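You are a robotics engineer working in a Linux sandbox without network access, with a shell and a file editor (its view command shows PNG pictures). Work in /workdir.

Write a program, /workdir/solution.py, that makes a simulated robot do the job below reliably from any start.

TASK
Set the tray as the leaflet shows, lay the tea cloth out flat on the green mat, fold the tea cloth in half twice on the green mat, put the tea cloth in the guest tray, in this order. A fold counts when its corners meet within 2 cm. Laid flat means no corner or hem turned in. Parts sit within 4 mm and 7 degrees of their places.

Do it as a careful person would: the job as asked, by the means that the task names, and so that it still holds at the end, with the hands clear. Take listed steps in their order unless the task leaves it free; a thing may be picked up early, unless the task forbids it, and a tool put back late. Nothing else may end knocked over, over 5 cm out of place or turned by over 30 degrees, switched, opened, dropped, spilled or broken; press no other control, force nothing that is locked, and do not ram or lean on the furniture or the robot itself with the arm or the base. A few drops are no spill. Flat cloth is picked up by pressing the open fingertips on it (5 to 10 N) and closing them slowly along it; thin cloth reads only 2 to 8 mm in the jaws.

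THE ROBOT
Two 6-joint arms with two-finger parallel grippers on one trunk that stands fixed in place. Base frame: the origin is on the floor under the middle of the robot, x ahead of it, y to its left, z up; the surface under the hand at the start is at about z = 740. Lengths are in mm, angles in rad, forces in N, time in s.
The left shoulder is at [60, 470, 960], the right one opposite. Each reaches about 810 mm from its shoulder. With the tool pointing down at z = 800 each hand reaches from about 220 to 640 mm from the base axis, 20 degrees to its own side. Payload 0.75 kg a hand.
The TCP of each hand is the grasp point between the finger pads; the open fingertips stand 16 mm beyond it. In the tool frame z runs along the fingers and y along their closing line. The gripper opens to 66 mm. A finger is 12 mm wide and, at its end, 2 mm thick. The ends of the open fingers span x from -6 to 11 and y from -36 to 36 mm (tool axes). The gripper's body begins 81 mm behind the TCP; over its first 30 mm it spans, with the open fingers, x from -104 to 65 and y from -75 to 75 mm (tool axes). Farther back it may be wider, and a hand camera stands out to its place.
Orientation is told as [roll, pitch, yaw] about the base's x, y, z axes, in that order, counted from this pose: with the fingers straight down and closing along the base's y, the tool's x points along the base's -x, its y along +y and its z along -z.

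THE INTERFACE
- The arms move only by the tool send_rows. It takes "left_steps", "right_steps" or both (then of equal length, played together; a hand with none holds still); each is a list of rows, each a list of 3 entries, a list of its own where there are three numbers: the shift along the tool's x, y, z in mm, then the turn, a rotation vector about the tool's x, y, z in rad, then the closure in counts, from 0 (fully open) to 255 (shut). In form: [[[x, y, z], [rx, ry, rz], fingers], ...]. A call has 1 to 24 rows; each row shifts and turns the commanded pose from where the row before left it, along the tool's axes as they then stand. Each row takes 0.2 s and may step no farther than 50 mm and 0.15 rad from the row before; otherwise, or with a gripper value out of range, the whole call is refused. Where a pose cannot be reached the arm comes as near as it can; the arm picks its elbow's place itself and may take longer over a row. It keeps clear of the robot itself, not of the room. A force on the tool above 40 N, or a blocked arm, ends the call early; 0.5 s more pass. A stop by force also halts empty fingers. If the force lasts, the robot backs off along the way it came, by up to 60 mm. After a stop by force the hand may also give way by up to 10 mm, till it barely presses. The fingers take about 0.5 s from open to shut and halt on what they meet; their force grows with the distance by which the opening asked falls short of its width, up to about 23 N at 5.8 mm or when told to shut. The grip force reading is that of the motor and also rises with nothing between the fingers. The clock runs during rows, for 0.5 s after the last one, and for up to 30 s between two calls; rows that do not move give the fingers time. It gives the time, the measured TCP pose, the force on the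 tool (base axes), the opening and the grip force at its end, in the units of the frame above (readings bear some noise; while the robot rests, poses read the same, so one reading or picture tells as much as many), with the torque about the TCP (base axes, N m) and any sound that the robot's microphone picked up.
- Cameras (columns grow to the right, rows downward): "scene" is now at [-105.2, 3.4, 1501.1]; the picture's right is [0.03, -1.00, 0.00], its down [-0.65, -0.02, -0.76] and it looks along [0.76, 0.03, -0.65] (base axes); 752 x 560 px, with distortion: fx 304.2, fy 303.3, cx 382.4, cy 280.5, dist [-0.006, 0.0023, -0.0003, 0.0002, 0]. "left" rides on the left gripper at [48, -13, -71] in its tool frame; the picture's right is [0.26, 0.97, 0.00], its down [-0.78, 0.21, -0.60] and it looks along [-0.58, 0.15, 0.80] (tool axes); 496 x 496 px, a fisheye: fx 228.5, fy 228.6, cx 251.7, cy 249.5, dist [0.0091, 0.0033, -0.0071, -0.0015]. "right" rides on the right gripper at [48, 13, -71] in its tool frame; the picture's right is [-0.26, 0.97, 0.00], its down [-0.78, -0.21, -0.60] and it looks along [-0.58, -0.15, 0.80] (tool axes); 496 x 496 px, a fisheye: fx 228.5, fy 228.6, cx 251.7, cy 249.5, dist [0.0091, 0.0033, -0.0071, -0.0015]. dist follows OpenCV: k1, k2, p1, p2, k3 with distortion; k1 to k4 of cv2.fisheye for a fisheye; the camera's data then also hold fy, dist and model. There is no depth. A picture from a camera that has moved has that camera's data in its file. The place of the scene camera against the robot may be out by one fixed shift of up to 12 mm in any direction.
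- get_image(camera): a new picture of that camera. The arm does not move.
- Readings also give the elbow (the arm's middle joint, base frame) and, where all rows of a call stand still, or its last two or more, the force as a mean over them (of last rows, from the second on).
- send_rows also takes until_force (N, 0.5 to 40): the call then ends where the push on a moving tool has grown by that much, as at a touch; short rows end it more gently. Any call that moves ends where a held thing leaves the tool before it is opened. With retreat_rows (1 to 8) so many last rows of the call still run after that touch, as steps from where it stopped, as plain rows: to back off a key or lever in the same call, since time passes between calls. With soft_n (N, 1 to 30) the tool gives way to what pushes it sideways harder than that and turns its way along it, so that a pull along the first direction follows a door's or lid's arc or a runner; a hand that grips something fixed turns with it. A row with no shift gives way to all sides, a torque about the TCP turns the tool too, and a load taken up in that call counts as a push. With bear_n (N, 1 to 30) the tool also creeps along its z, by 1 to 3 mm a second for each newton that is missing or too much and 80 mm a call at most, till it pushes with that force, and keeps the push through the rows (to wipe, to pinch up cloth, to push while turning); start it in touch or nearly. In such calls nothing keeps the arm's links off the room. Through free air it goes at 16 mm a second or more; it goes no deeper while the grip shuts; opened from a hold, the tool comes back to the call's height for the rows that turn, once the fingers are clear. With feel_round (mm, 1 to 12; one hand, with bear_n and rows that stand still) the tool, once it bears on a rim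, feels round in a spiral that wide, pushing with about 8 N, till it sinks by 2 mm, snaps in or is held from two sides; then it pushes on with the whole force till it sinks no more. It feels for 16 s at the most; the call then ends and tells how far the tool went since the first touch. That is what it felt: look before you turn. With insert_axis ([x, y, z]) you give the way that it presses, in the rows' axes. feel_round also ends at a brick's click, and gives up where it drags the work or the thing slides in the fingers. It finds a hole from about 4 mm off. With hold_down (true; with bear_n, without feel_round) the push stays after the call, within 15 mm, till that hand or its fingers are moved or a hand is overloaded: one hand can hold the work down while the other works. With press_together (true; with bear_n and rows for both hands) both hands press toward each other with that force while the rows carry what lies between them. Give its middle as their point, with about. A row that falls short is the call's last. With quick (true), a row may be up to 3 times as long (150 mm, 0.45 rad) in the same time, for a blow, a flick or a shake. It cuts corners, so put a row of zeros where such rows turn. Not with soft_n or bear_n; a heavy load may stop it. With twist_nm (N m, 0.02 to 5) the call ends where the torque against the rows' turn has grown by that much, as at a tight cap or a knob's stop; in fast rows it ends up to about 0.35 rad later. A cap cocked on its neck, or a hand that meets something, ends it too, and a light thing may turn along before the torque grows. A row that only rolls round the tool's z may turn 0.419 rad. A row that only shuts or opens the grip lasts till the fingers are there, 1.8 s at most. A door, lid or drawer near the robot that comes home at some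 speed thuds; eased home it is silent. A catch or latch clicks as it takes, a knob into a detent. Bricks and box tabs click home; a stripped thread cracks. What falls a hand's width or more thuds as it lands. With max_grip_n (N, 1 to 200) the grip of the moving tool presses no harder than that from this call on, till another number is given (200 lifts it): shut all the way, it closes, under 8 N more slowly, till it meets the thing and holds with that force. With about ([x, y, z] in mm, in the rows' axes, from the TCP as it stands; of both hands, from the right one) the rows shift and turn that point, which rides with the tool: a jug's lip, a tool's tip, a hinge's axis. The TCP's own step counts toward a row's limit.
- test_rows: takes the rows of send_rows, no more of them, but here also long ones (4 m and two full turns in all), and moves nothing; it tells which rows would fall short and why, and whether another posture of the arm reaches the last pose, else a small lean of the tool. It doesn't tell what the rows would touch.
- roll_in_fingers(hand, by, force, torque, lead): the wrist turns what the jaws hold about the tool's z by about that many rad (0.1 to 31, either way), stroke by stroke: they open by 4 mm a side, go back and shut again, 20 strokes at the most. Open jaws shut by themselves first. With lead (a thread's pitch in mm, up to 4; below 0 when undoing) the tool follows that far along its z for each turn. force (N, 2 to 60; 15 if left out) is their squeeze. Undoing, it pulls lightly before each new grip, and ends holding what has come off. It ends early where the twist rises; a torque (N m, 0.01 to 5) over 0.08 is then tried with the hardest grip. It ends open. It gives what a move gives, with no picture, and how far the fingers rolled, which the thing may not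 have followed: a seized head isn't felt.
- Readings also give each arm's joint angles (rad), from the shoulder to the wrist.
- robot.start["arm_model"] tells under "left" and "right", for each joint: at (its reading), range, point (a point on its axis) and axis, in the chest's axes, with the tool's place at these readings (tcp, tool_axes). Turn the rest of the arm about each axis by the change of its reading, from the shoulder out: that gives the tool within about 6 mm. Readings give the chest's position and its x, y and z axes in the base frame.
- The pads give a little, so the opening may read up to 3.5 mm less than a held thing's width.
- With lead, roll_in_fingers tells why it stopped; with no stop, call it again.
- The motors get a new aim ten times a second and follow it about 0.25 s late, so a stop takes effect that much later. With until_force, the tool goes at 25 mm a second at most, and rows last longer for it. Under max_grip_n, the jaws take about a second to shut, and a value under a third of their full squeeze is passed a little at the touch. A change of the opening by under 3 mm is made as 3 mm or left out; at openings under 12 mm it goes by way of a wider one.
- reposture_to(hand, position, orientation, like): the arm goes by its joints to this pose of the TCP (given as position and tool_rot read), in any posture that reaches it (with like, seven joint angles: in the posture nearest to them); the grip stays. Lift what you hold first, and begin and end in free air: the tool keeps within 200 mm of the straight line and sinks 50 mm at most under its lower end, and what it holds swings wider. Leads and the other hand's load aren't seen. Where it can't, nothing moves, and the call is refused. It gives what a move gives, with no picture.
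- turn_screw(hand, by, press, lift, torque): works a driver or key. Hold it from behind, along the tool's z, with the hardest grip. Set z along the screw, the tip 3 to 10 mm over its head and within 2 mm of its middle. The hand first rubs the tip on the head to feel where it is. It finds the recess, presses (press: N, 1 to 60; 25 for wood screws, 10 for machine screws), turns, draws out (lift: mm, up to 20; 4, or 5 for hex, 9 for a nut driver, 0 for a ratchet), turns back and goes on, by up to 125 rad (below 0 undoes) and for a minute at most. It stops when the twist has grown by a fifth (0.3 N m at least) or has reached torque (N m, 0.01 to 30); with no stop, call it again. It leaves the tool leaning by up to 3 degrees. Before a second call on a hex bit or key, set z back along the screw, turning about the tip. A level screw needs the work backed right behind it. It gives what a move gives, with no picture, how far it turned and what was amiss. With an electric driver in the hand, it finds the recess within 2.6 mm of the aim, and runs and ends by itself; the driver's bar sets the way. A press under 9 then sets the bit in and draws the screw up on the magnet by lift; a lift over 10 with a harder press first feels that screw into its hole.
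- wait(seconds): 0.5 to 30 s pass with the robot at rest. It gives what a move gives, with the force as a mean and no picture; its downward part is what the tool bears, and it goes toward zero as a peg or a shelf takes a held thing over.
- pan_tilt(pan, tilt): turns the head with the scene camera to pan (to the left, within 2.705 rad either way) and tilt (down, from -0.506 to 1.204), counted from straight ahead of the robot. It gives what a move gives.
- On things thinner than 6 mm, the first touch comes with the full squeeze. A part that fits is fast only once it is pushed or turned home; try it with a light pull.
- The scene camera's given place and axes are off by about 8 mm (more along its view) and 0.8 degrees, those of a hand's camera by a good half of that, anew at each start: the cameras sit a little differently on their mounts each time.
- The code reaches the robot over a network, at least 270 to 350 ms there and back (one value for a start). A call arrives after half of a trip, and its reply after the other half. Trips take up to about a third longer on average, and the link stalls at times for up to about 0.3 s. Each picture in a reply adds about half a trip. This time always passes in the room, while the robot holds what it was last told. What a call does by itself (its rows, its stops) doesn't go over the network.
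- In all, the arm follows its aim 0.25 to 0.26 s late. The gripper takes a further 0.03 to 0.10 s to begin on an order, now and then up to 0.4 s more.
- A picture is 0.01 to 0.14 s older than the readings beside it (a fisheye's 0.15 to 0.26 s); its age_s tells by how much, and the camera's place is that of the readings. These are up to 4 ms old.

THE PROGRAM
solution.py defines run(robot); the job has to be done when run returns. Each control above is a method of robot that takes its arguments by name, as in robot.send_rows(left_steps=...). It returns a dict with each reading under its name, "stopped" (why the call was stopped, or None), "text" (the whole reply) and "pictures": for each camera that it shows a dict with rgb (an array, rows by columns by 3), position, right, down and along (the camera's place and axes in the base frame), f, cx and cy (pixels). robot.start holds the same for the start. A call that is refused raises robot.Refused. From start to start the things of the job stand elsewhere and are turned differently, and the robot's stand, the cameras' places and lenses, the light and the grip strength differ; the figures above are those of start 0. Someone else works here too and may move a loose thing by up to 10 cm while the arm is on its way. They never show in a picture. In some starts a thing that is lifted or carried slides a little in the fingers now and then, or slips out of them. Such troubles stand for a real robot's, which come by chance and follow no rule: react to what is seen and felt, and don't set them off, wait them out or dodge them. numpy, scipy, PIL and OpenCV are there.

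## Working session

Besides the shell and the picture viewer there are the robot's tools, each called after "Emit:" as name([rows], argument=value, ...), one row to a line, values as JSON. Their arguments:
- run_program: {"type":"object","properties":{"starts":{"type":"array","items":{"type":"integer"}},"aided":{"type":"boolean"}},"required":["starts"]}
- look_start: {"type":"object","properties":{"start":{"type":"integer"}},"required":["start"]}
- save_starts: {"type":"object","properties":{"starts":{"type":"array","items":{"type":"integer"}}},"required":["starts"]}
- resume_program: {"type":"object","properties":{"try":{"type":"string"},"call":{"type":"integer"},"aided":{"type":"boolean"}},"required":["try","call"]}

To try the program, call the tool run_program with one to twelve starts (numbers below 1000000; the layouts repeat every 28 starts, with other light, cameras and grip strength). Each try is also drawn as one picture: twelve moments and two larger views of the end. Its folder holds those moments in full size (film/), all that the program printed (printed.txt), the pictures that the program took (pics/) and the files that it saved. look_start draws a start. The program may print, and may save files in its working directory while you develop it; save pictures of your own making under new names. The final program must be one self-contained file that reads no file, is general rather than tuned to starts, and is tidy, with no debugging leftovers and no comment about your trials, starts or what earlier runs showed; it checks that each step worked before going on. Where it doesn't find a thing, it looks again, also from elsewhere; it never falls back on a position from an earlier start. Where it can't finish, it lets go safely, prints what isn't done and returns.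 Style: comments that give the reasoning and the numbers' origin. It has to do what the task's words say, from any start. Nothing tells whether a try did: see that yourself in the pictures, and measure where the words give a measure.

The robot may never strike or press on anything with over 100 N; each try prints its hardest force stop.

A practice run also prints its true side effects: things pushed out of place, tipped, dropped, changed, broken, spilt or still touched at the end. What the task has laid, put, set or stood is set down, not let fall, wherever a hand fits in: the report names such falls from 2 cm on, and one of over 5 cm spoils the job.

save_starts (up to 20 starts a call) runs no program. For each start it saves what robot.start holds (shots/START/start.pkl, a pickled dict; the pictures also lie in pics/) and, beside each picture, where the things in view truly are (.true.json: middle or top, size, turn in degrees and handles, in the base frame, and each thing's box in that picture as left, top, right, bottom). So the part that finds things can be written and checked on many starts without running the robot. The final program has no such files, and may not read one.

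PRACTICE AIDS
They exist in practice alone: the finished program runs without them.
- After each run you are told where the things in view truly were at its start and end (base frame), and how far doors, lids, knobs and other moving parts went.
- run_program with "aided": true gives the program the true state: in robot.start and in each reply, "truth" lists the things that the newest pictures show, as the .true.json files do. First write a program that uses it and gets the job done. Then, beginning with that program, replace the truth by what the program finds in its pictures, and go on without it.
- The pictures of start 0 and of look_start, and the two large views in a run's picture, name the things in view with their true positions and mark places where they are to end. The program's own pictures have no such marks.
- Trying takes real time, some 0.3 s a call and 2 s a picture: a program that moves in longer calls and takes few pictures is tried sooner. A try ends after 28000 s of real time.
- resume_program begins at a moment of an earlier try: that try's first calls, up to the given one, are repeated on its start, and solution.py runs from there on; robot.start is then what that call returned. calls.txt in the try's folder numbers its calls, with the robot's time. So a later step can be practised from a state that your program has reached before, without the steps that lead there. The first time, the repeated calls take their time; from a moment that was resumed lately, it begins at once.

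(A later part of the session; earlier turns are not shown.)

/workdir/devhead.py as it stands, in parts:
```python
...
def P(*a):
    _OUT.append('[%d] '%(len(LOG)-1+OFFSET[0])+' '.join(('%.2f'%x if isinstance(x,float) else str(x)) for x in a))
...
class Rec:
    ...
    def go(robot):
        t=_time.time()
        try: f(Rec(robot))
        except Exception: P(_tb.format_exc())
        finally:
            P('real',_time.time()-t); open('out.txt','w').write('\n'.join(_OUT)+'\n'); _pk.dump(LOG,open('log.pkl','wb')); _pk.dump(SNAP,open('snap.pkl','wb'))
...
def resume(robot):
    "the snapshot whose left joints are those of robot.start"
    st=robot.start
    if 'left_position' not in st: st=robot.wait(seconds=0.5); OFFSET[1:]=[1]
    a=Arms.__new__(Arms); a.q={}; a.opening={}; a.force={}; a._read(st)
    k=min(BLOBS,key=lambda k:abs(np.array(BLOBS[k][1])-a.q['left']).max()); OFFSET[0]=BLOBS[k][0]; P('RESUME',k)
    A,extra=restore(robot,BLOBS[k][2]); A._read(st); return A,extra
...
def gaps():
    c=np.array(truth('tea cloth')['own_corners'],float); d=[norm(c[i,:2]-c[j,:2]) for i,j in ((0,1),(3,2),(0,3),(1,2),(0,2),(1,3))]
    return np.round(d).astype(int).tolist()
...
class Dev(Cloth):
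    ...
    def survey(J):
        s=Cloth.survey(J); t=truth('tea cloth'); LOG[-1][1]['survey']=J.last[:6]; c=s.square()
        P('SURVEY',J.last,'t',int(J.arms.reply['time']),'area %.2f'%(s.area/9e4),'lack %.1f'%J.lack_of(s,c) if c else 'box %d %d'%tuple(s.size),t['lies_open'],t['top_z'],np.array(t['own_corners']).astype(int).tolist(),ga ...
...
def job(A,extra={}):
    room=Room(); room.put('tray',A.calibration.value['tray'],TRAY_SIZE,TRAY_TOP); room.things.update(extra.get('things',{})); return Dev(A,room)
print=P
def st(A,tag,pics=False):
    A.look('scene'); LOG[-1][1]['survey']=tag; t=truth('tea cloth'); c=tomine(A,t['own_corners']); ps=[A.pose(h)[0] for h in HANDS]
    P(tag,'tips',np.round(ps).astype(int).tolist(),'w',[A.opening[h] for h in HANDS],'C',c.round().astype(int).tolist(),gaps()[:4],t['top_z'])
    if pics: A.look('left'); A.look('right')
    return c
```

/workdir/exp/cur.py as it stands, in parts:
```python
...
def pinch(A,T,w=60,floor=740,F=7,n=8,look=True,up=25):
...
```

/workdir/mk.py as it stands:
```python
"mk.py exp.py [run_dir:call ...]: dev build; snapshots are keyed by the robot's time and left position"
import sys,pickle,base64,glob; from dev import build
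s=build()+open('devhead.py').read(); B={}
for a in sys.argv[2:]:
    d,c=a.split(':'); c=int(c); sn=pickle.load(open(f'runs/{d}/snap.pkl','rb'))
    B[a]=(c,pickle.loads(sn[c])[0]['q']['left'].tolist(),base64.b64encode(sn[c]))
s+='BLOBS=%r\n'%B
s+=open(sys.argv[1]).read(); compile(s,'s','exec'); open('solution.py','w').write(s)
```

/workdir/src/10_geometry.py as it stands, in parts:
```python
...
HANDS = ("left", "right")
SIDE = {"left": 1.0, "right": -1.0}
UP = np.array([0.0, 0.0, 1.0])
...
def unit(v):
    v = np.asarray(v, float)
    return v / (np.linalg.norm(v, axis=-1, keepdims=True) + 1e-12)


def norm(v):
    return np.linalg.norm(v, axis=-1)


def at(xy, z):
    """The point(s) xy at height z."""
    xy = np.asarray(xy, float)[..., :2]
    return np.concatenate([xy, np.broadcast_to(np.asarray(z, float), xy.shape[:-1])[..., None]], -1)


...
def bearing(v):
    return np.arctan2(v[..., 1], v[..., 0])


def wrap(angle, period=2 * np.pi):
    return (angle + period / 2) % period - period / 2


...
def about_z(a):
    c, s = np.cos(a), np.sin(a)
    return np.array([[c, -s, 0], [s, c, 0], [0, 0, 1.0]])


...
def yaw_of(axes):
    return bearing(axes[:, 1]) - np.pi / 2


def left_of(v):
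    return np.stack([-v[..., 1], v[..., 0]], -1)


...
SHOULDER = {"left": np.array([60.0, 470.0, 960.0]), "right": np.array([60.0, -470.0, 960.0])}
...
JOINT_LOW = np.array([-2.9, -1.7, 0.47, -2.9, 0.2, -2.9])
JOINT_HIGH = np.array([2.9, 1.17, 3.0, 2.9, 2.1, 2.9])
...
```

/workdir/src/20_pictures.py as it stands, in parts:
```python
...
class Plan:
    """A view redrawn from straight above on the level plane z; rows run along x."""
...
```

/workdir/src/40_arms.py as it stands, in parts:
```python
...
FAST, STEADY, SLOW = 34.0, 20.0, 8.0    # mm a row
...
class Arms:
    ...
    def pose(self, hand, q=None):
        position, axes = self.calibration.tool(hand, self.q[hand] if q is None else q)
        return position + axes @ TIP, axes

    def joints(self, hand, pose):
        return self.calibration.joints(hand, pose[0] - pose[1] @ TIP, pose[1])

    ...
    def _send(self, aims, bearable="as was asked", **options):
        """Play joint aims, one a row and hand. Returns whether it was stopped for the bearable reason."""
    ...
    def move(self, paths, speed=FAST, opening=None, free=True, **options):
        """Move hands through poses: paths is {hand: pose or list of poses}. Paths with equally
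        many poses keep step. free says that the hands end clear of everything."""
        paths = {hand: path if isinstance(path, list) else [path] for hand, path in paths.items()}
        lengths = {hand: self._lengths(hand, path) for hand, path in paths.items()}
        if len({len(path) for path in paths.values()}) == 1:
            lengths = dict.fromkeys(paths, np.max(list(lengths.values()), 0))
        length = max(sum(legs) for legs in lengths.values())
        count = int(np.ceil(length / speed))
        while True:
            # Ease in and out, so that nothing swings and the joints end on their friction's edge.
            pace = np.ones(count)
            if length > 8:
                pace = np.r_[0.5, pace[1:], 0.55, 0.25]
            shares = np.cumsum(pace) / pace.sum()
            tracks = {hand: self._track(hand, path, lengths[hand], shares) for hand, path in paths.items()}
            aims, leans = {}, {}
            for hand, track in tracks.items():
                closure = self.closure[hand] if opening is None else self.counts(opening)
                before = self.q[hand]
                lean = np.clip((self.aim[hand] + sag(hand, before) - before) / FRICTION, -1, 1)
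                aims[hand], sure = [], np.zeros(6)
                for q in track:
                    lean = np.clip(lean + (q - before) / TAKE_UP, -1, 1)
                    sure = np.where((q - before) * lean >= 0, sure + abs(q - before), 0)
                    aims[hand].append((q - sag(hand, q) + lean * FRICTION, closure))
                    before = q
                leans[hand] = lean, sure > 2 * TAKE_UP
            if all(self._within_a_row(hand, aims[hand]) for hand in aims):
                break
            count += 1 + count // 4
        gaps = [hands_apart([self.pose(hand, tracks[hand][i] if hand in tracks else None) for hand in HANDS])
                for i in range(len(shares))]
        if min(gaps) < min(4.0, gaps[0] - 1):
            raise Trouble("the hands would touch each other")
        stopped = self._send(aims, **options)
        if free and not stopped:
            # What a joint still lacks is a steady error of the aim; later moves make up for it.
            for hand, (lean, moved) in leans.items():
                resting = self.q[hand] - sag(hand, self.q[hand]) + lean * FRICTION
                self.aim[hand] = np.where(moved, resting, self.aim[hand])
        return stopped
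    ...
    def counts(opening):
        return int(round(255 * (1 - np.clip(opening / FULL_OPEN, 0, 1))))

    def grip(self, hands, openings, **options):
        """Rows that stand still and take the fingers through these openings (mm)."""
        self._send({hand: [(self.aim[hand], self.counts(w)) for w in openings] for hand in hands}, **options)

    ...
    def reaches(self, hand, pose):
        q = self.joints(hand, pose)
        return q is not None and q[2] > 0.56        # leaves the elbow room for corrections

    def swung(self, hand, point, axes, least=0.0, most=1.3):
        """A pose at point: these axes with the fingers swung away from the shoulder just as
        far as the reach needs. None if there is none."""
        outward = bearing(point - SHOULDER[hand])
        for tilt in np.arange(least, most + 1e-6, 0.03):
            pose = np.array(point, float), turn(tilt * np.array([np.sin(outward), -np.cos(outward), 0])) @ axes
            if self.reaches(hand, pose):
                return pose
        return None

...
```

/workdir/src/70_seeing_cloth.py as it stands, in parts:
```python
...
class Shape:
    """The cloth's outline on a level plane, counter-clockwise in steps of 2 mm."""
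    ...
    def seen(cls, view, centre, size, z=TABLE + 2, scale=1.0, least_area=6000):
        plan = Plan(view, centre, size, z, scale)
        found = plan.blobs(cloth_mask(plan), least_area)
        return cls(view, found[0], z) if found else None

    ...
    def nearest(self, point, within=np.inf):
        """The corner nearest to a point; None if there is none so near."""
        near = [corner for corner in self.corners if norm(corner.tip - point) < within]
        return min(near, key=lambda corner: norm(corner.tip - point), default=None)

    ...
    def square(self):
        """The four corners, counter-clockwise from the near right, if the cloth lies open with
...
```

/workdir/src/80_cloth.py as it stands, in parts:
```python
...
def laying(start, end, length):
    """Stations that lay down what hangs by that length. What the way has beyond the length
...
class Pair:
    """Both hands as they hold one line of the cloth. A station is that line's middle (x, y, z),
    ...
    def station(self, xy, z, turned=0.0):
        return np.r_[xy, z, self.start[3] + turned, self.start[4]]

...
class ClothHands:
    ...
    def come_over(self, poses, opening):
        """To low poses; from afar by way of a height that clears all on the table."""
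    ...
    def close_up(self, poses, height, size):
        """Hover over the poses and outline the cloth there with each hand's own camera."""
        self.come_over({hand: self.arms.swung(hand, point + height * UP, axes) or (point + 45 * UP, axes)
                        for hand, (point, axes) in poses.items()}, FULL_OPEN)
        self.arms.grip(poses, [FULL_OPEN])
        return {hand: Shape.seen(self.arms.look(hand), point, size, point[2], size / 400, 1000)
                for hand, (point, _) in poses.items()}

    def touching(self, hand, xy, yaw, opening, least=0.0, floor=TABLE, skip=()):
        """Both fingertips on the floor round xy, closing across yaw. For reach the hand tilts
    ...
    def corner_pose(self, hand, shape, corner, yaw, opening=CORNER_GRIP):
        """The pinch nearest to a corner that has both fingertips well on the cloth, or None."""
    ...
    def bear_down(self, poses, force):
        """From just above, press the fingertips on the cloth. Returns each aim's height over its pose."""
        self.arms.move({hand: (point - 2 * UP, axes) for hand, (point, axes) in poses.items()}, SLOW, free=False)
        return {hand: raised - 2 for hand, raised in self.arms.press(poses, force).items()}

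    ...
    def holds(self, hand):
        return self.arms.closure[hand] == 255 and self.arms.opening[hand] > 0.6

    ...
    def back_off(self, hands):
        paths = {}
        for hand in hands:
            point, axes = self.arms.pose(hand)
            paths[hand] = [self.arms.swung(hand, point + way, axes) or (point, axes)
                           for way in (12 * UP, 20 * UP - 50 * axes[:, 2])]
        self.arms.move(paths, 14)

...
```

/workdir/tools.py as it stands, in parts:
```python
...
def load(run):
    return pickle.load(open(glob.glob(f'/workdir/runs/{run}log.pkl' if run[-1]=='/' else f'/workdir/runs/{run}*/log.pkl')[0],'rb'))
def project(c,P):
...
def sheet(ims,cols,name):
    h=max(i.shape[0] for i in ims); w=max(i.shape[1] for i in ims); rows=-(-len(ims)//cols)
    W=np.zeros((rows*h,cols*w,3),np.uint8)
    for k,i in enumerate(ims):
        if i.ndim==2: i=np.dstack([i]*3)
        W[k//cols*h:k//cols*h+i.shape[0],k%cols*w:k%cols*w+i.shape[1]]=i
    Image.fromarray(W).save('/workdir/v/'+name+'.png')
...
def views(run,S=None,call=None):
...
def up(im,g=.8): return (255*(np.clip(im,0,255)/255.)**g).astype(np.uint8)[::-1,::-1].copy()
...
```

View /workdir/v/a.png

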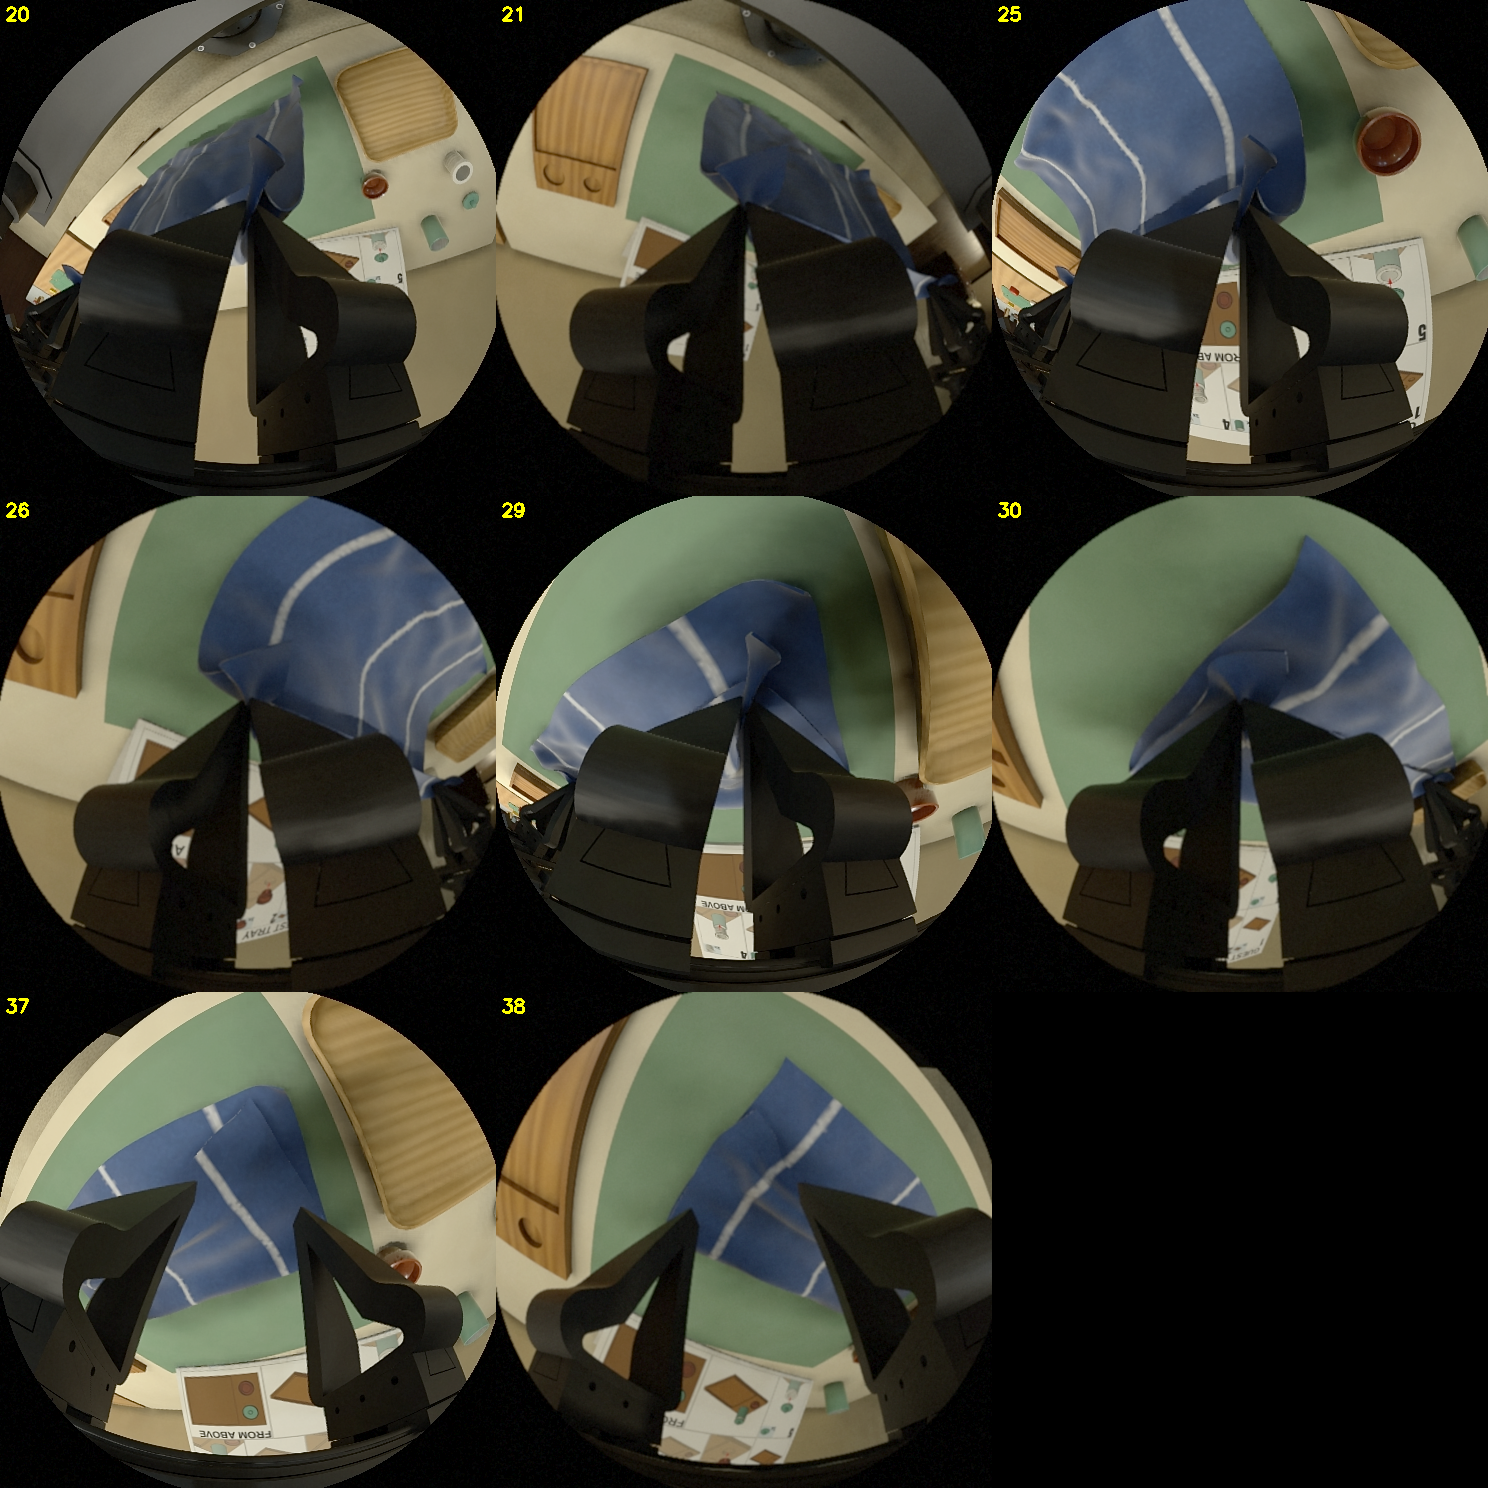

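```bash
cd /workdir
cat > exp/e29.py <<'E'
def shifted(poses,k):
    "each hand moved along its closing line toward the other hand by k"
    out={}
    for h,(p,R) in poses.items():
        other=poses[HANDS[h=='left']][0]; y=R[:,1]*np.sign(R[:,1]@(other-p)); out[h]=(p+k*y,R)
    return out
def slide_grip(A,poses,heights,openings,W):
    "fingers through openings while the inner one stays put; poses are those at opening W"
    rows={h:[] for h in poses}; 
    for h in poses:
        q0=A.joints(h,shifted(poses,(W-A.opening[h])/2)[h]); base=A.aim[h]-q0; lean=None
        for w in openings:
            q=A.joints(h,shifted(poses,(W-w)/2)[h]); rows[h].append((q+base,A.counts(w)))
    A._send(rows,'left the tool')
@harness
def run(robot):
    A,x=resume(robot); J=job(A,x)
    for n,W in enumerate((34.,28.,34.)):
        shape=J.survey(); sq=shape.square(); corners={'left':sq[3],'right':sq[0]}; C0=st(A,'flat')
        idx={h:int(norm(C0[:,:2]-corners[h].tip).argmin()) for h in HANDS}
        poses={h:J.corner_pose(h,shape,corners[h],bearing(corners[h].inward),W) for h in HANDS}; tip={}
        for h,near in J.close_up(poses,70.,180.).items():
            f=near.nearest(corners[h].tip,25); poses[h]=J.corner_pose(h,near,f,yaw_of(poses[h][1]),W); tip[h]=f.tip; P(h,'tip',f.tip,C0[idx[h]],'inset',norm(f.tip-poses[h][0][:2]))
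        J.come_over({h:(p+30*UP,R) for h,(p,R) in poses.items()},W); hs=J.bear_down(poses,7)
        slide_grip(A,poses,hs,np.r_[np.linspace(W,14,7)[1:],0,0,0],W); A.grip(HANDS,[0]); st(A,'shut')
        held=shifted(poses,W/2); A.move({h:(p+20*UP,R) for h,(p,R) in held.items()},SLOW); st(A,'pinched',True)
        pair=Pair(A,held); s0=pair.start; S=lambda dx,z:pair.station(s0[:2]+[dx,0],z)
        if all(J.holds(h) for h in HANDS):
            if n==2:
                pair.go([S(40,830),S(70,930),S(100,1035)],STEADY); st(A,'hang0')
                for t in (2,8,20): robot.wait(seconds=t); st(A,'hang%d'%t)
                pair.go([S(100,1060),S(100,1020),S(100,1060),S(100,1035)],45); A.grip(HANDS,[0]*4); st(A,'shaken',True)
                pair.go(laying(S(290,0),S(-12,756),250.),12)
            else:
                pair.go([S(30,820)],12); st(A,'up'); pair.go([S(5,790),S(-12,756)],10)
        pair.go([S(0,745)],6); hs=J.bear_down(held,6); st(A,'landed')
        slide_grip(A,poses,hs,np.r_[np.linspace(14,W+4,6),W+4,W+4],W); J.back_off(HANDS); C=st(A,'free',True)
        P('MOVED',[(C[idx[h]]-C0[idx[h]]).round().tolist() for h in HANDS])
    J.survey()
E
python3 mk.py exp/e29.py 035_start1:215 035_start26:173 034_start22:122 033_start18:126
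```

```text
(no output)
```

Emit:
resume_program(try="035_start1", call=215, aided=true)

```text
start 1: the program ran to its end; ended at 512 s after 3 calls; force stops 0; side effects: none; picture: runs/042_start1/film.png
truly, at the start (base frame, mm): drip bowl middle [536.0, 140.0, 755.0], turned -33.0 degrees; tea mug middle [731.0, 277.0, 777.0], turned 37.0 degrees; tea infuser middle [547.0, 336.0, 764.0], turned -108.0 degrees; mug lid middle [690.0, 407.0, 754.0], turned 83.0 degrees; tea cloth middle [384.0, 235.0, 760.0], its own corners [[303.0, 311.0, 750.0], [321.0, 142.0, 749.0], [456.0, 152.0, 745.0], [458.0, 329.0, 745.0]], 32% lying open; green mat top [465.0, -70.0, 740.0], turned -90.0 degrees; tray top [413.0, -400.0, 746.0], turned -90.0 degrees; bamboo basket middle [386.0, 236.0, 755.0], turned -86.0 degrees
truly, at the end (base frame, mm): drip bowl middle [536.0, 140.0, 755.0], turned -33.0 degrees; tea mug middle [731.0, 277.0, 777.0], turned 37.0 degrees; tea infuser middle [547.0, 336.0, 764.0], turned -108.0 degrees; mug lid middle [690.0, 407.0, 754.0], turned 83.0 degrees; tea cloth middle [456.0, -67.0, 742.0], its own corners [[303.0, 76.0, 744.0], [305.0, -213.0, 749.0], [598.0, -212.0, 744.0], [599.0, 85.0, 741.0]], 98% lying open; green mat top [465.0, -70.0, 740.0], turned -90.0 degrees; tray top [413.0, -400.0, 746.0], turned -90.0 degrees; guest tray middle [460.0, -400.0, 748.0], turned 180.0 degrees
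```

```bash
cd /workdir && tail -12 runs/042*/out.txt | cut -c1-200; python3 - <<'E'
from tools import *
V,c,S=views('042_start1/')
v=list(V.values())[0]; sh=S.Shape.seen(v,c.value['mat'][:2],(560,1300))
for k in sh.square(): print(k.tip.round(),k.point.round(),np.degrees(k.angle).round(),k.blunt.round(1),k.inward.round(2))
E
```

```text
  File "solution.py", line 1570, in go
    try: f(Rec(robot))
         ~^^^^^^^^^^^^
  File "solution.py", line 1631, in run
    for h,near in J.close_up(poses,70.,180.).items():
                  ~~~~~~~~~~^^^^^^^^^^^^^^^^
  File "solution.py", line 1084, in close_up
    for hand, (point, axes) in poses.items()}, FULL_OPEN)
              ^^^^^^^^^^^^^
TypeError: cannot unpack non-iterable NoneType object

[218] real 3.61
[ 307. -217.] [ 312. -214.] 86.0 5.6 [0.73 0.69]
[ 611. -213.] [ 606. -209.] 73.0 5.9 [-0.8  0.6]
[607.  81.] [603.  77.] 98.0 5.4 [-0.67 -0.75]
[309.  76.] [311.  73.] 79.0 3.8 [ 0.7  -0.72]
```

```bash
cd /workdir && sed -i '1i CORNER_TILT=0.0' exp/e29.py && python3 mk.py exp/e29.py 035_start1:215 035_start26:173 034_start22:122 033_start18:126
```

```text
(no output)
```

Emit:
resume_program(try="035_start1", call=215, aided=true)

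```text
start 1: the program ran to its end; ended at 684 s after 104 calls; force stops 0; side effects: none; picture: runs/043_start1/film.png
truly, at the start (base frame, mm): drip bowl middle [536.0, 140.0, 755.0], turned -33.0 degrees; tea mug middle [731.0, 277.0, 777.0], turned 37.0 degrees; tea infuser middle [547.0, 336.0, 764.0], turned -108.0 degrees; mug lid middle [690.0, 407.0, 754.0], turned 83.0 degrees; tea cloth middle [384.0, 235.0, 760.0], its own corners [[303.0, 311.0, 750.0], [321.0, 142.0, 749.0], [456.0, 152.0, 745.0], [458.0, 329.0, 745.0]], 32% lying open; green mat top [465.0, -70.0, 740.0], turned -90.0 degrees; tray top [413.0, -400.0, 746.0], turned -90.0 degrees; bamboo basket middle [386.0, 236.0, 755.0], turned -86.0 degrees
truly, at the end (base frame, mm): drip bowl middle [536.0, 140.0, 755.0], turned -33.0 degrees; tea mug middle [731.0, 277.0, 777.0], turned 37.0 degrees; tea infuser middle [547.0, 336.0, 764.0], turned -108.0 degrees; mug lid middle [690.0, 407.0, 754.0], turned 83.0 degrees; tea cloth middle [419.0, -81.0, 743.0], its own corners [[274.0, 48.0, 745.0], [296.0, -235.0, 744.0], [578.0, -205.0, 744.0], [530.0, 88.0, 741.0]], 90% lying open; green mat top [465.0, -70.0, 740.0], turned -90.0 degrees; tray top [413.0, -400.0, 746.0], turned -90.0 degrees; guest tray middle [460.0, -400.0, 748.0], turned 180.0 degrees
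```

```bash
cd /workdir; grep -v 'SNAP\|RESUME\|SURVEY' runs/043*/out.txt | cut -c1-200 | sed 's/\] \[[0-9, ]*\] [0-9.]*$/]/'; python3 -c "
from tools import *
L=load('043'); ims=[]
for i,(n,k,r) in enumerate(L):
    if n=='get_image' and k['camera']!='scene' and L[i-1][0]=='get_image' and (L[i-1][1].get('survey') or L[i-2][1].get('survey')):
        im=r['pictures'][k['camera']]['rgb'][20:260,130:370]; im=(255*(im/255.)**.65).astype(np.uint8).copy(); cv2.putText(im,str(i+215)+k['camera'][0]+' '+(L[i-1][1].get('survey') or L[i-2][1].get('survey')),(5,20),0,.5,(255,255,0),1); ims.append(im)
sheet(ims,6,'a')"
```

```text
[218] flat tips [[291, 639, 988], [291, -640, 988]] w [0.0, 0.0] C [[306, 75, 744], [307, -214, 749], [600, -214, 744], [602, 83, 741]]
[222] left tip [308.7  75.7] [306.3  75.3 744. ] inset 32.00
[222] right tip [ 308.8 -211.2] [ 306.8 -213.7  749. ] inset 32.06
[229] shut tips [[327, 45, 741], [328, -180, 743]] w [3.5, 0.0] C [[303, 51, 757], [301, -203, 755], [586, -219, 742], [589, 82, 741]]
[231] pinched tips [[320, 41, 757], [322, -178, 759]] w [3.3, 0.0] C [[296, 47, 773], [294, -210, 747], [588, -216, 743], [579, 84, 741]]
[238] landed tips [[320, 39, 741], [324, -177, 743]] w [3.4, 0.0] C [[296, 44, 758], [296, -210, 750], [588, -216, 743], [578, 83, 741]]
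[241] free tips [[322, 42, 808], [334, -188, 812]] w [38.0, 38.5] C [[302, 71, 741], [305, -220, 747], [590, -216, 743], [579, 83, 741]]
[243] MOVED [[-4.0, -4.0, -3.0], [-2.0, -6.0, -2.0]]
[246] flat tips [[283, 640, 979], [292, -640, 980]] w [38.0, 38.5] C [[302, 71, 741], [305, -220, 747], [590, -216, 743], [579, 83, 741]]
[250] left tip [305.7  69.2] [302.3  71.3 741. ] inset 26.00
[250] right tip [ 307.6 -216.5] [ 304.7 -219.7  747. ] inset 22.00
[257] shut tips [[323, 45, 741], [315, -193, 743]] w [2.0, 0.0] C [[304, 67, 748], [299, -213, 741], [590, -216, 743], [579, 83, 741]]
[259] pinched tips [[314, 43, 758], [312, -191, 759]] w [2.1, 0.0] C [[288, 56, 764], [296, -217, 745], [590, -215, 743], [576, 84, 741]]
[267] landed tips [[315, 39, 742], [315, -188, 743]] w [2.1, 0.0] C [[289, 53, 747], [299, -211, 749], [590, -215, 743], [576, 84, 741]]
[270] free tips [[323, 44, 810], [324, -199, 813]] w [32.3, 32.5] C [[285, 51, 752], [308, -224, 746], [591, -215, 743], [576, 84, 741]]
[272] MOVED [[-17.0, -20.0, 11.0], [3.0, -4.0, -1.0]]
[275] flat tips [[289, 640, 985], [290, -639, 983]] w [32.3, 32.5] C [[285, 51, 752], [308, -224, 746], [591, -215, 743], [576, 84, 741]]
[279] left tip [287.   50.9] [285.2  51.4 752. ] inset 36.50
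[279] right tip [ 309.5 -221.1] [ 307.7 -223.7  746. ] inset 26.00
[287] shut tips [[316, 23, 741], [324, -192, 743]] w [2.6, 3.6] C [[282, 43, 755], [307, -210, 758], [587, -217, 742], [565, 83, 741]]
[289] pinched tips [[309, 19, 757], [316, -190, 761]] w [2.6, 1.9] C [[276, 40, 772], [297, -208, 776], [576, -222, 742], [558, 78, 741]]
[293] hang0 tips [[408, 15, 1039], [414, -190, 1037]] w [2.6, 1.9] C [[373, 38, 1041], [395, -209, 1053], [421, -200, 766], [409, 66, 821]]
[295] hang2 tips [[408, 15, 1039], [414, -190, 1037]] w [2.6, 1.9] C [[373, 38, 1042], [396, -209, 1053], [427, -198, 767], [412, 67, 822]]
[297] hang8 tips [[408, 15, 1039], [414, -190, 1037]] w [2.6, 1.9] C [[373, 38, 1044], [396, -209, 1053], [427, -196, 767], [409, 67, 824]]
[299] hang20 tips [[408, 15, 1039], [414, -190, 1037]] w [2.6, 1.9] C [[373, 39, 1047], [397, -209, 1053], [427, -190, 767], [407, 66, 828]]
[302] shaken tips [[410, 21, 1036], [417, -190, 1039]] w [2.6, 1.9] C [[375, 44, 1039], [398, -209, 1054], [385, -189, 768], [453, 85, 819]]
[312] landed tips [[309, 16, 741], [316, -188, 744]] w [2.6, 1.9] C [[275, 37, 756], [297, -206, 759], [561, -212, 744], [533, 86, 741]]
[315] free tips [[319, 26, 806], [326, -200, 815]] w [38.3, 37.8] C [[277, 47, 745], [298, -236, 744], [580, -207, 744], [533, 86, 741]]
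[317] MOVED [[-8.0, -4.0, -7.0], [-10.0, -12.0, -2.0]]
[319] real 249.67
```

View /workdir/v/a.png

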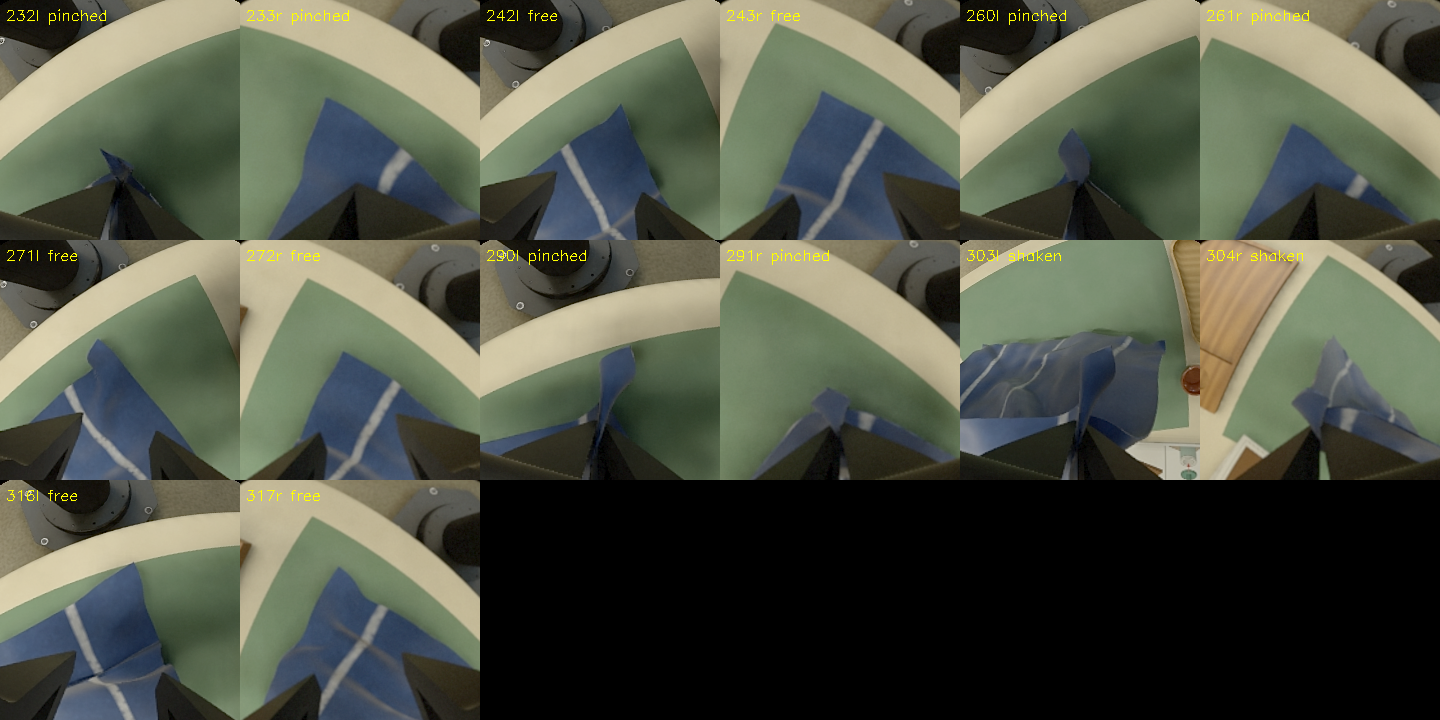

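```bash
cd /workdir && python3 -c "
from tools import *
L=load('043'); ims=[]
for i,(n,k,x) in enumerate(L):
    if n=='get_image' and k['camera']=='scene' and (k.get('survey') in('hang20','shaken') or i>100):
        c=x['pictures']['scene']; im=c['rgb'].copy(); 
        for t in x['truth']:
            if t['name']=='tea cloth':
                for q in project(c,t['own_corners']): cv2.circle(im,tuple(int(u) for u in q),2,(255,0,0),1)
        im=im[190:370,320:500]; ims.append(cv2.resize((255*(im/255.)**.6).astype(np.uint8),None,fx=2.75,fy=2.75,interpolation=cv2.INTER_CUBIC))
for i in (88,89): ims.append((255*(L[i][2]['pictures'][L[i][1]['camera']]['rgb']/255.)**.6).astype(np.uint8))
sheet(ims,3,'a')"
```

```text
(no output)
```

View /workdir/v/a.png

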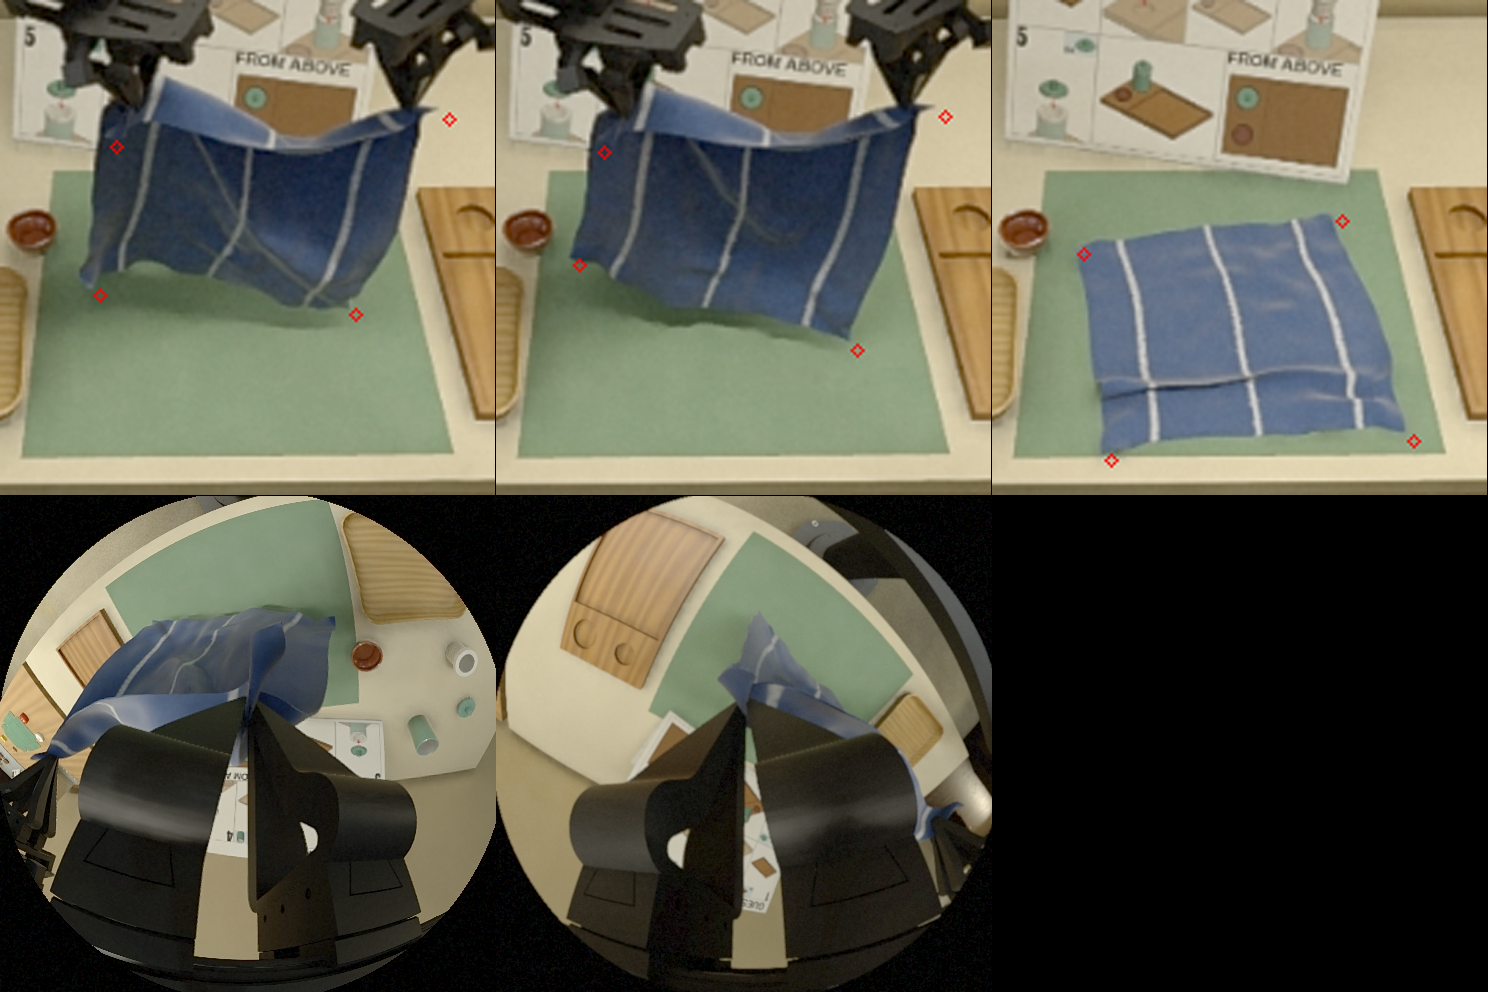

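```bash
cd /workdir && python3 - <<'E'
from tools import *
V,c,S=views('036_start1/'); L=load('036_start1/')
ks=[i for i,v in V.items() if v.name!='scene']; print(ks)
ims=[up(V[i].image,.6)[::-1,::-1] for i in (ks[2],ks[3],ks[5])]
V,c,S=views('035_start1/')
for i in (218,219):
    v=V[i]; ctr=v.tcp[:2]+[0,-50*S.SIDE[v.name]]; p=S.Plan(v,ctr,(330,200),742,.45); g=np.log(p.image[...,0]+5); g=g-cv2.GaussianBlur(g,(0,0),25); ims.append(np.clip(128+500*cv2.GaussianBlur(g,(0,0),2),0,255).astype(np.uint8)[::-1,::-1])
sheet(ims,3,'a')
E
```

```text
[13, 14, 18, 19, 23, 24, 28, 29]
```

View /workdir/v/a.png

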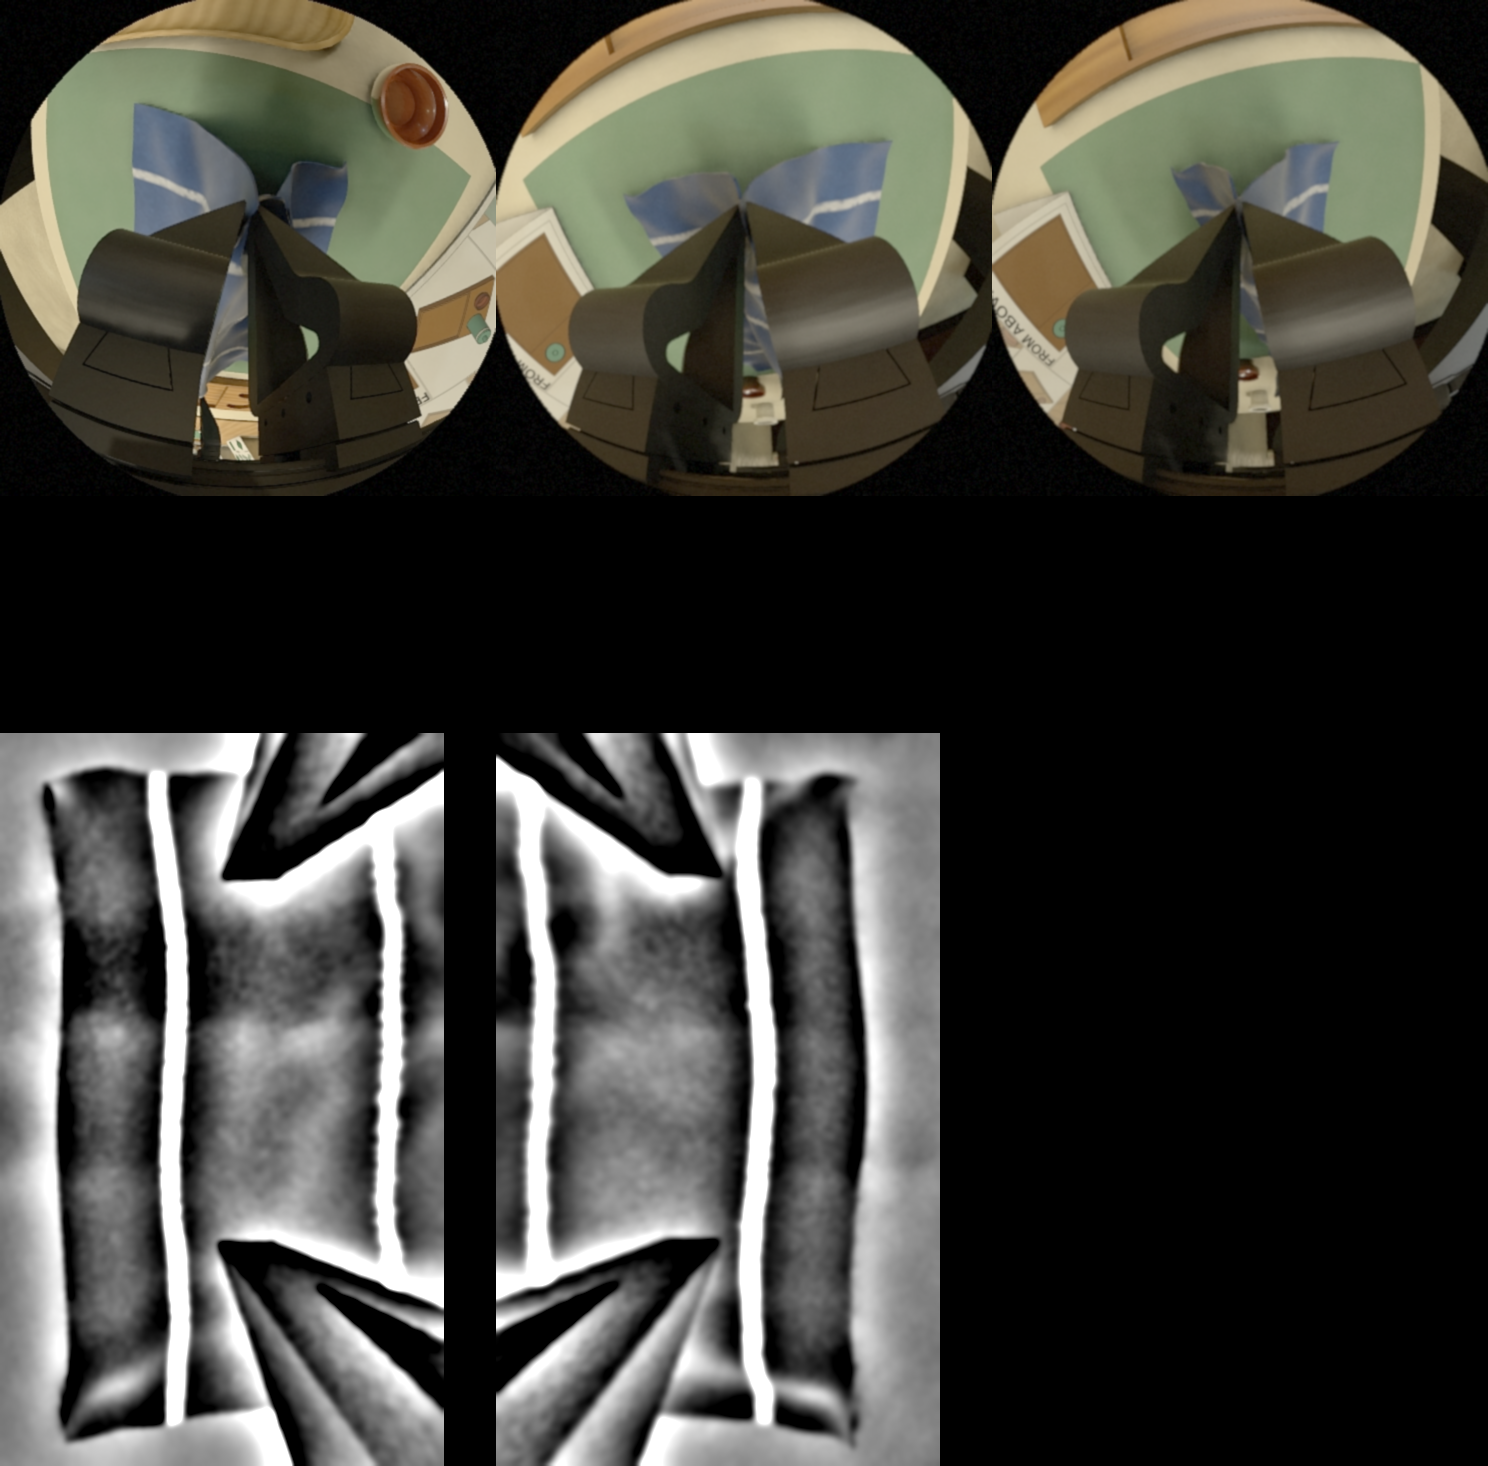

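```bash
cd /workdir
python3 - <<'E'
s=open('src/40_arms.py').read()
s=s.replace('''        """Move hands through poses: paths is {hand: pose or list of poses}. Paths with equally
        many poses keep step. free says that the hands end clear of everything."""''','''        """Move hands through poses: paths is {hand: pose or list of poses}. Paths with equally
        many poses keep step. opening is one width, or two between which it changes on the way.
        free says that the hands end clear of everything."""''')
s=s.replace('''                closure = self.closure[hand] if opening is None else self.counts(opening)
''','''                closures = [self.closure[hand] if opening is None else
                            self.counts(np.interp(share, (0, 1), np.broadcast_to(opening, 2))) for share in shares]
''')
s=s.replace("                for q in track:\n                    lean","                for q, closure in zip(track, closures):\n                    lean")
s=s.replace("if min(gaps) < min(4.0, gaps[0] - 1):","if min(gaps) < min(-4.0, gaps[0] - 1):      # the model is some 15 mm too fat")
s=s.replace('''        q = self.joints(hand, pose)
        return q is not None and q[2] > 0.56        # leaves the elbow room for corrections
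''','''        """Whether the pose leaves every joint room for corrections."""
        q = self.joints(hand, pose)
        return q is not None and (q > JOINT_LOW + 0.09).all() and (q < JOINT_HIGH - 0.06).all()
''')
s=s.replace('''        """A pose at point: these axes with the fingers swung away from the shoulder just as
        far as the reach needs. None if there is none."""
        outward = bearing(point - SHOULDER[hand])
        for tilt in np.arange(least, most + 1e-6, 0.03):
''','''        """A pose at point: these axes with the fingers swung away from the shoulder (close by,
        toward it) just as far as the reach needs. None if there is none."""
        outward = bearing(point - SHOULDER[hand])
        for tilt in sorted(np.arange(least - 0.6, most + 1e-6, 0.03), key=lambda tilt: abs(tilt - least)):
''')
open('src/40_arms.py','w').write(s)
E
cat > exp/e30.py <<'E'
CORNER_TILT=0.0
@harness
def run(robot):
    A,x=resume(robot); J=job(A,x); shape=J.survey(); sq=shape.square(); C=st(A,'flat')
    corners={'left':sq[3],'right':sq[0]}; far={'left':sq[2],'right':sq[1]}
    idx={h:int(norm(C[:,:2]-corners[h].tip).argmin()) for h in HANDS}; foot={h:int(norm(C[:,:2]-far[h].tip).argmin()) for h in HANDS}
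    line=unit(corners['left'].tip-corners['right'].tip); ahead=-left_of(line)
    if KIND=='2d':
        poses={h:J.touching(h,C[idx[h],:2]+(FLAP+W/2)*ahead-SIDE[h]*17*line,bearing(-SIDE[h]*line),W) for h in HANDS}
        P(J.pinch(poses,W)); slide={h:np.array([-W/2,0]) for h in HANDS}
    else:
        poses={h:J.touching(h,C[idx[h],:2]+INS*unit(ahead-SIDE[h]*line),bearing(ahead-SIDE[h]*line),W) for h in HANDS}
        J.come_over({h:(p+30*UP,R) for h,(p,R) in poses.items()},W); hs=J.bear_down(poses,7)
        slide={h:W/2*unit([-1,SIDE[h]]) for h in HANDS}
        A.move({h:[(p+hs[h]*UP,R),(p+hs[h]*UP+at(W/2*unit(ahead-SIDE[h]*line),0.),R)] for h,(p,R) in poses.items()},4,opening=(W,14),free=False); A.grip(HANDS,[0,0])
        A.move({h:(at(A.pose(h)[0],762),R) for h,(p,R) in poses.items()},SLOW)
    st(A,'pinched',True)
    pair=Pair(A,{h:(A.pose(h)[0],poses[h][1]) for h in HANDS}); s0=pair.start; tr=wrap(np.pi/2-s0[3]); y=s0[1]; edge=J.mat[0]-210
    off={h:about_z(tr)[:2,:2]@(C[idx[h],:2]-poses[h][0][:2]) for h in HANDS}
    S=lambda x,z:pair.station([x,y],z,tr)
    pair.go([S(s0[0]+40,830),S(s0[0]+70,930),S(s0[0]+40,1035)],STEADY); pair.go([S(edge-45,1035)],12); A.grip(HANDS,[0]*4); C=st(A,'hang',True)
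    pair.go([S(edge-45,940),S(edge+20,925),S(edge+100,900),S(edge+170,870),S(edge+215,845)],12); C=st(A,'half',True)
    def goal():
        to={h:C[foot[h],:2]-off[h]-slide[h] for h in HANDS}; P('span',norm(to['left']-to['right']),s0[4]); return (to['left']+to['right'])/2,bearing(to['left']-to['right'])
    mid,ang=goal(); T=lambda dx,z:np.r_[mid+[dx,0],z,ang,s0[4]]
    pair.go([T(80,832),T(45,812),T(20,790)],10); C=st(A,'near',True); mid,ang=goal()
    pair.go([T(-6,762),T(0,750)],6); st(A,'over',True)
    held={h:J.touching(h,A.pose(h)[0][:2],yaw_of(A.pose(h)[1]),W) for h in HANDS}; hs=J.bear_down({h:(p+1.5*UP,R) for h,(p,R) in held.items()},6); st(A,'landed')
    A.move({h:[(p+(hs[h]+1.5)*UP,R),(at(C[foot[h],:2]-off[h]+3*unit(slide[h]),p[2]+hs[h]+1.5),R)] for h,(p,R) in held.items()},4,opening=(14,W+2),free=False); st(A,'open')
    J.back_off(HANDS); st(A,'free',True); J.last='first_fold'; J.survey()
E
(echo "KIND='2d'; W=44.; FLAP=12."; cat exp/e30.py) > exp/cur.py; python3 mk.py exp/cur.py 035_start1:215 035_start26:173 034_start22:122 033_start18:126
```

```text
(no output)
```

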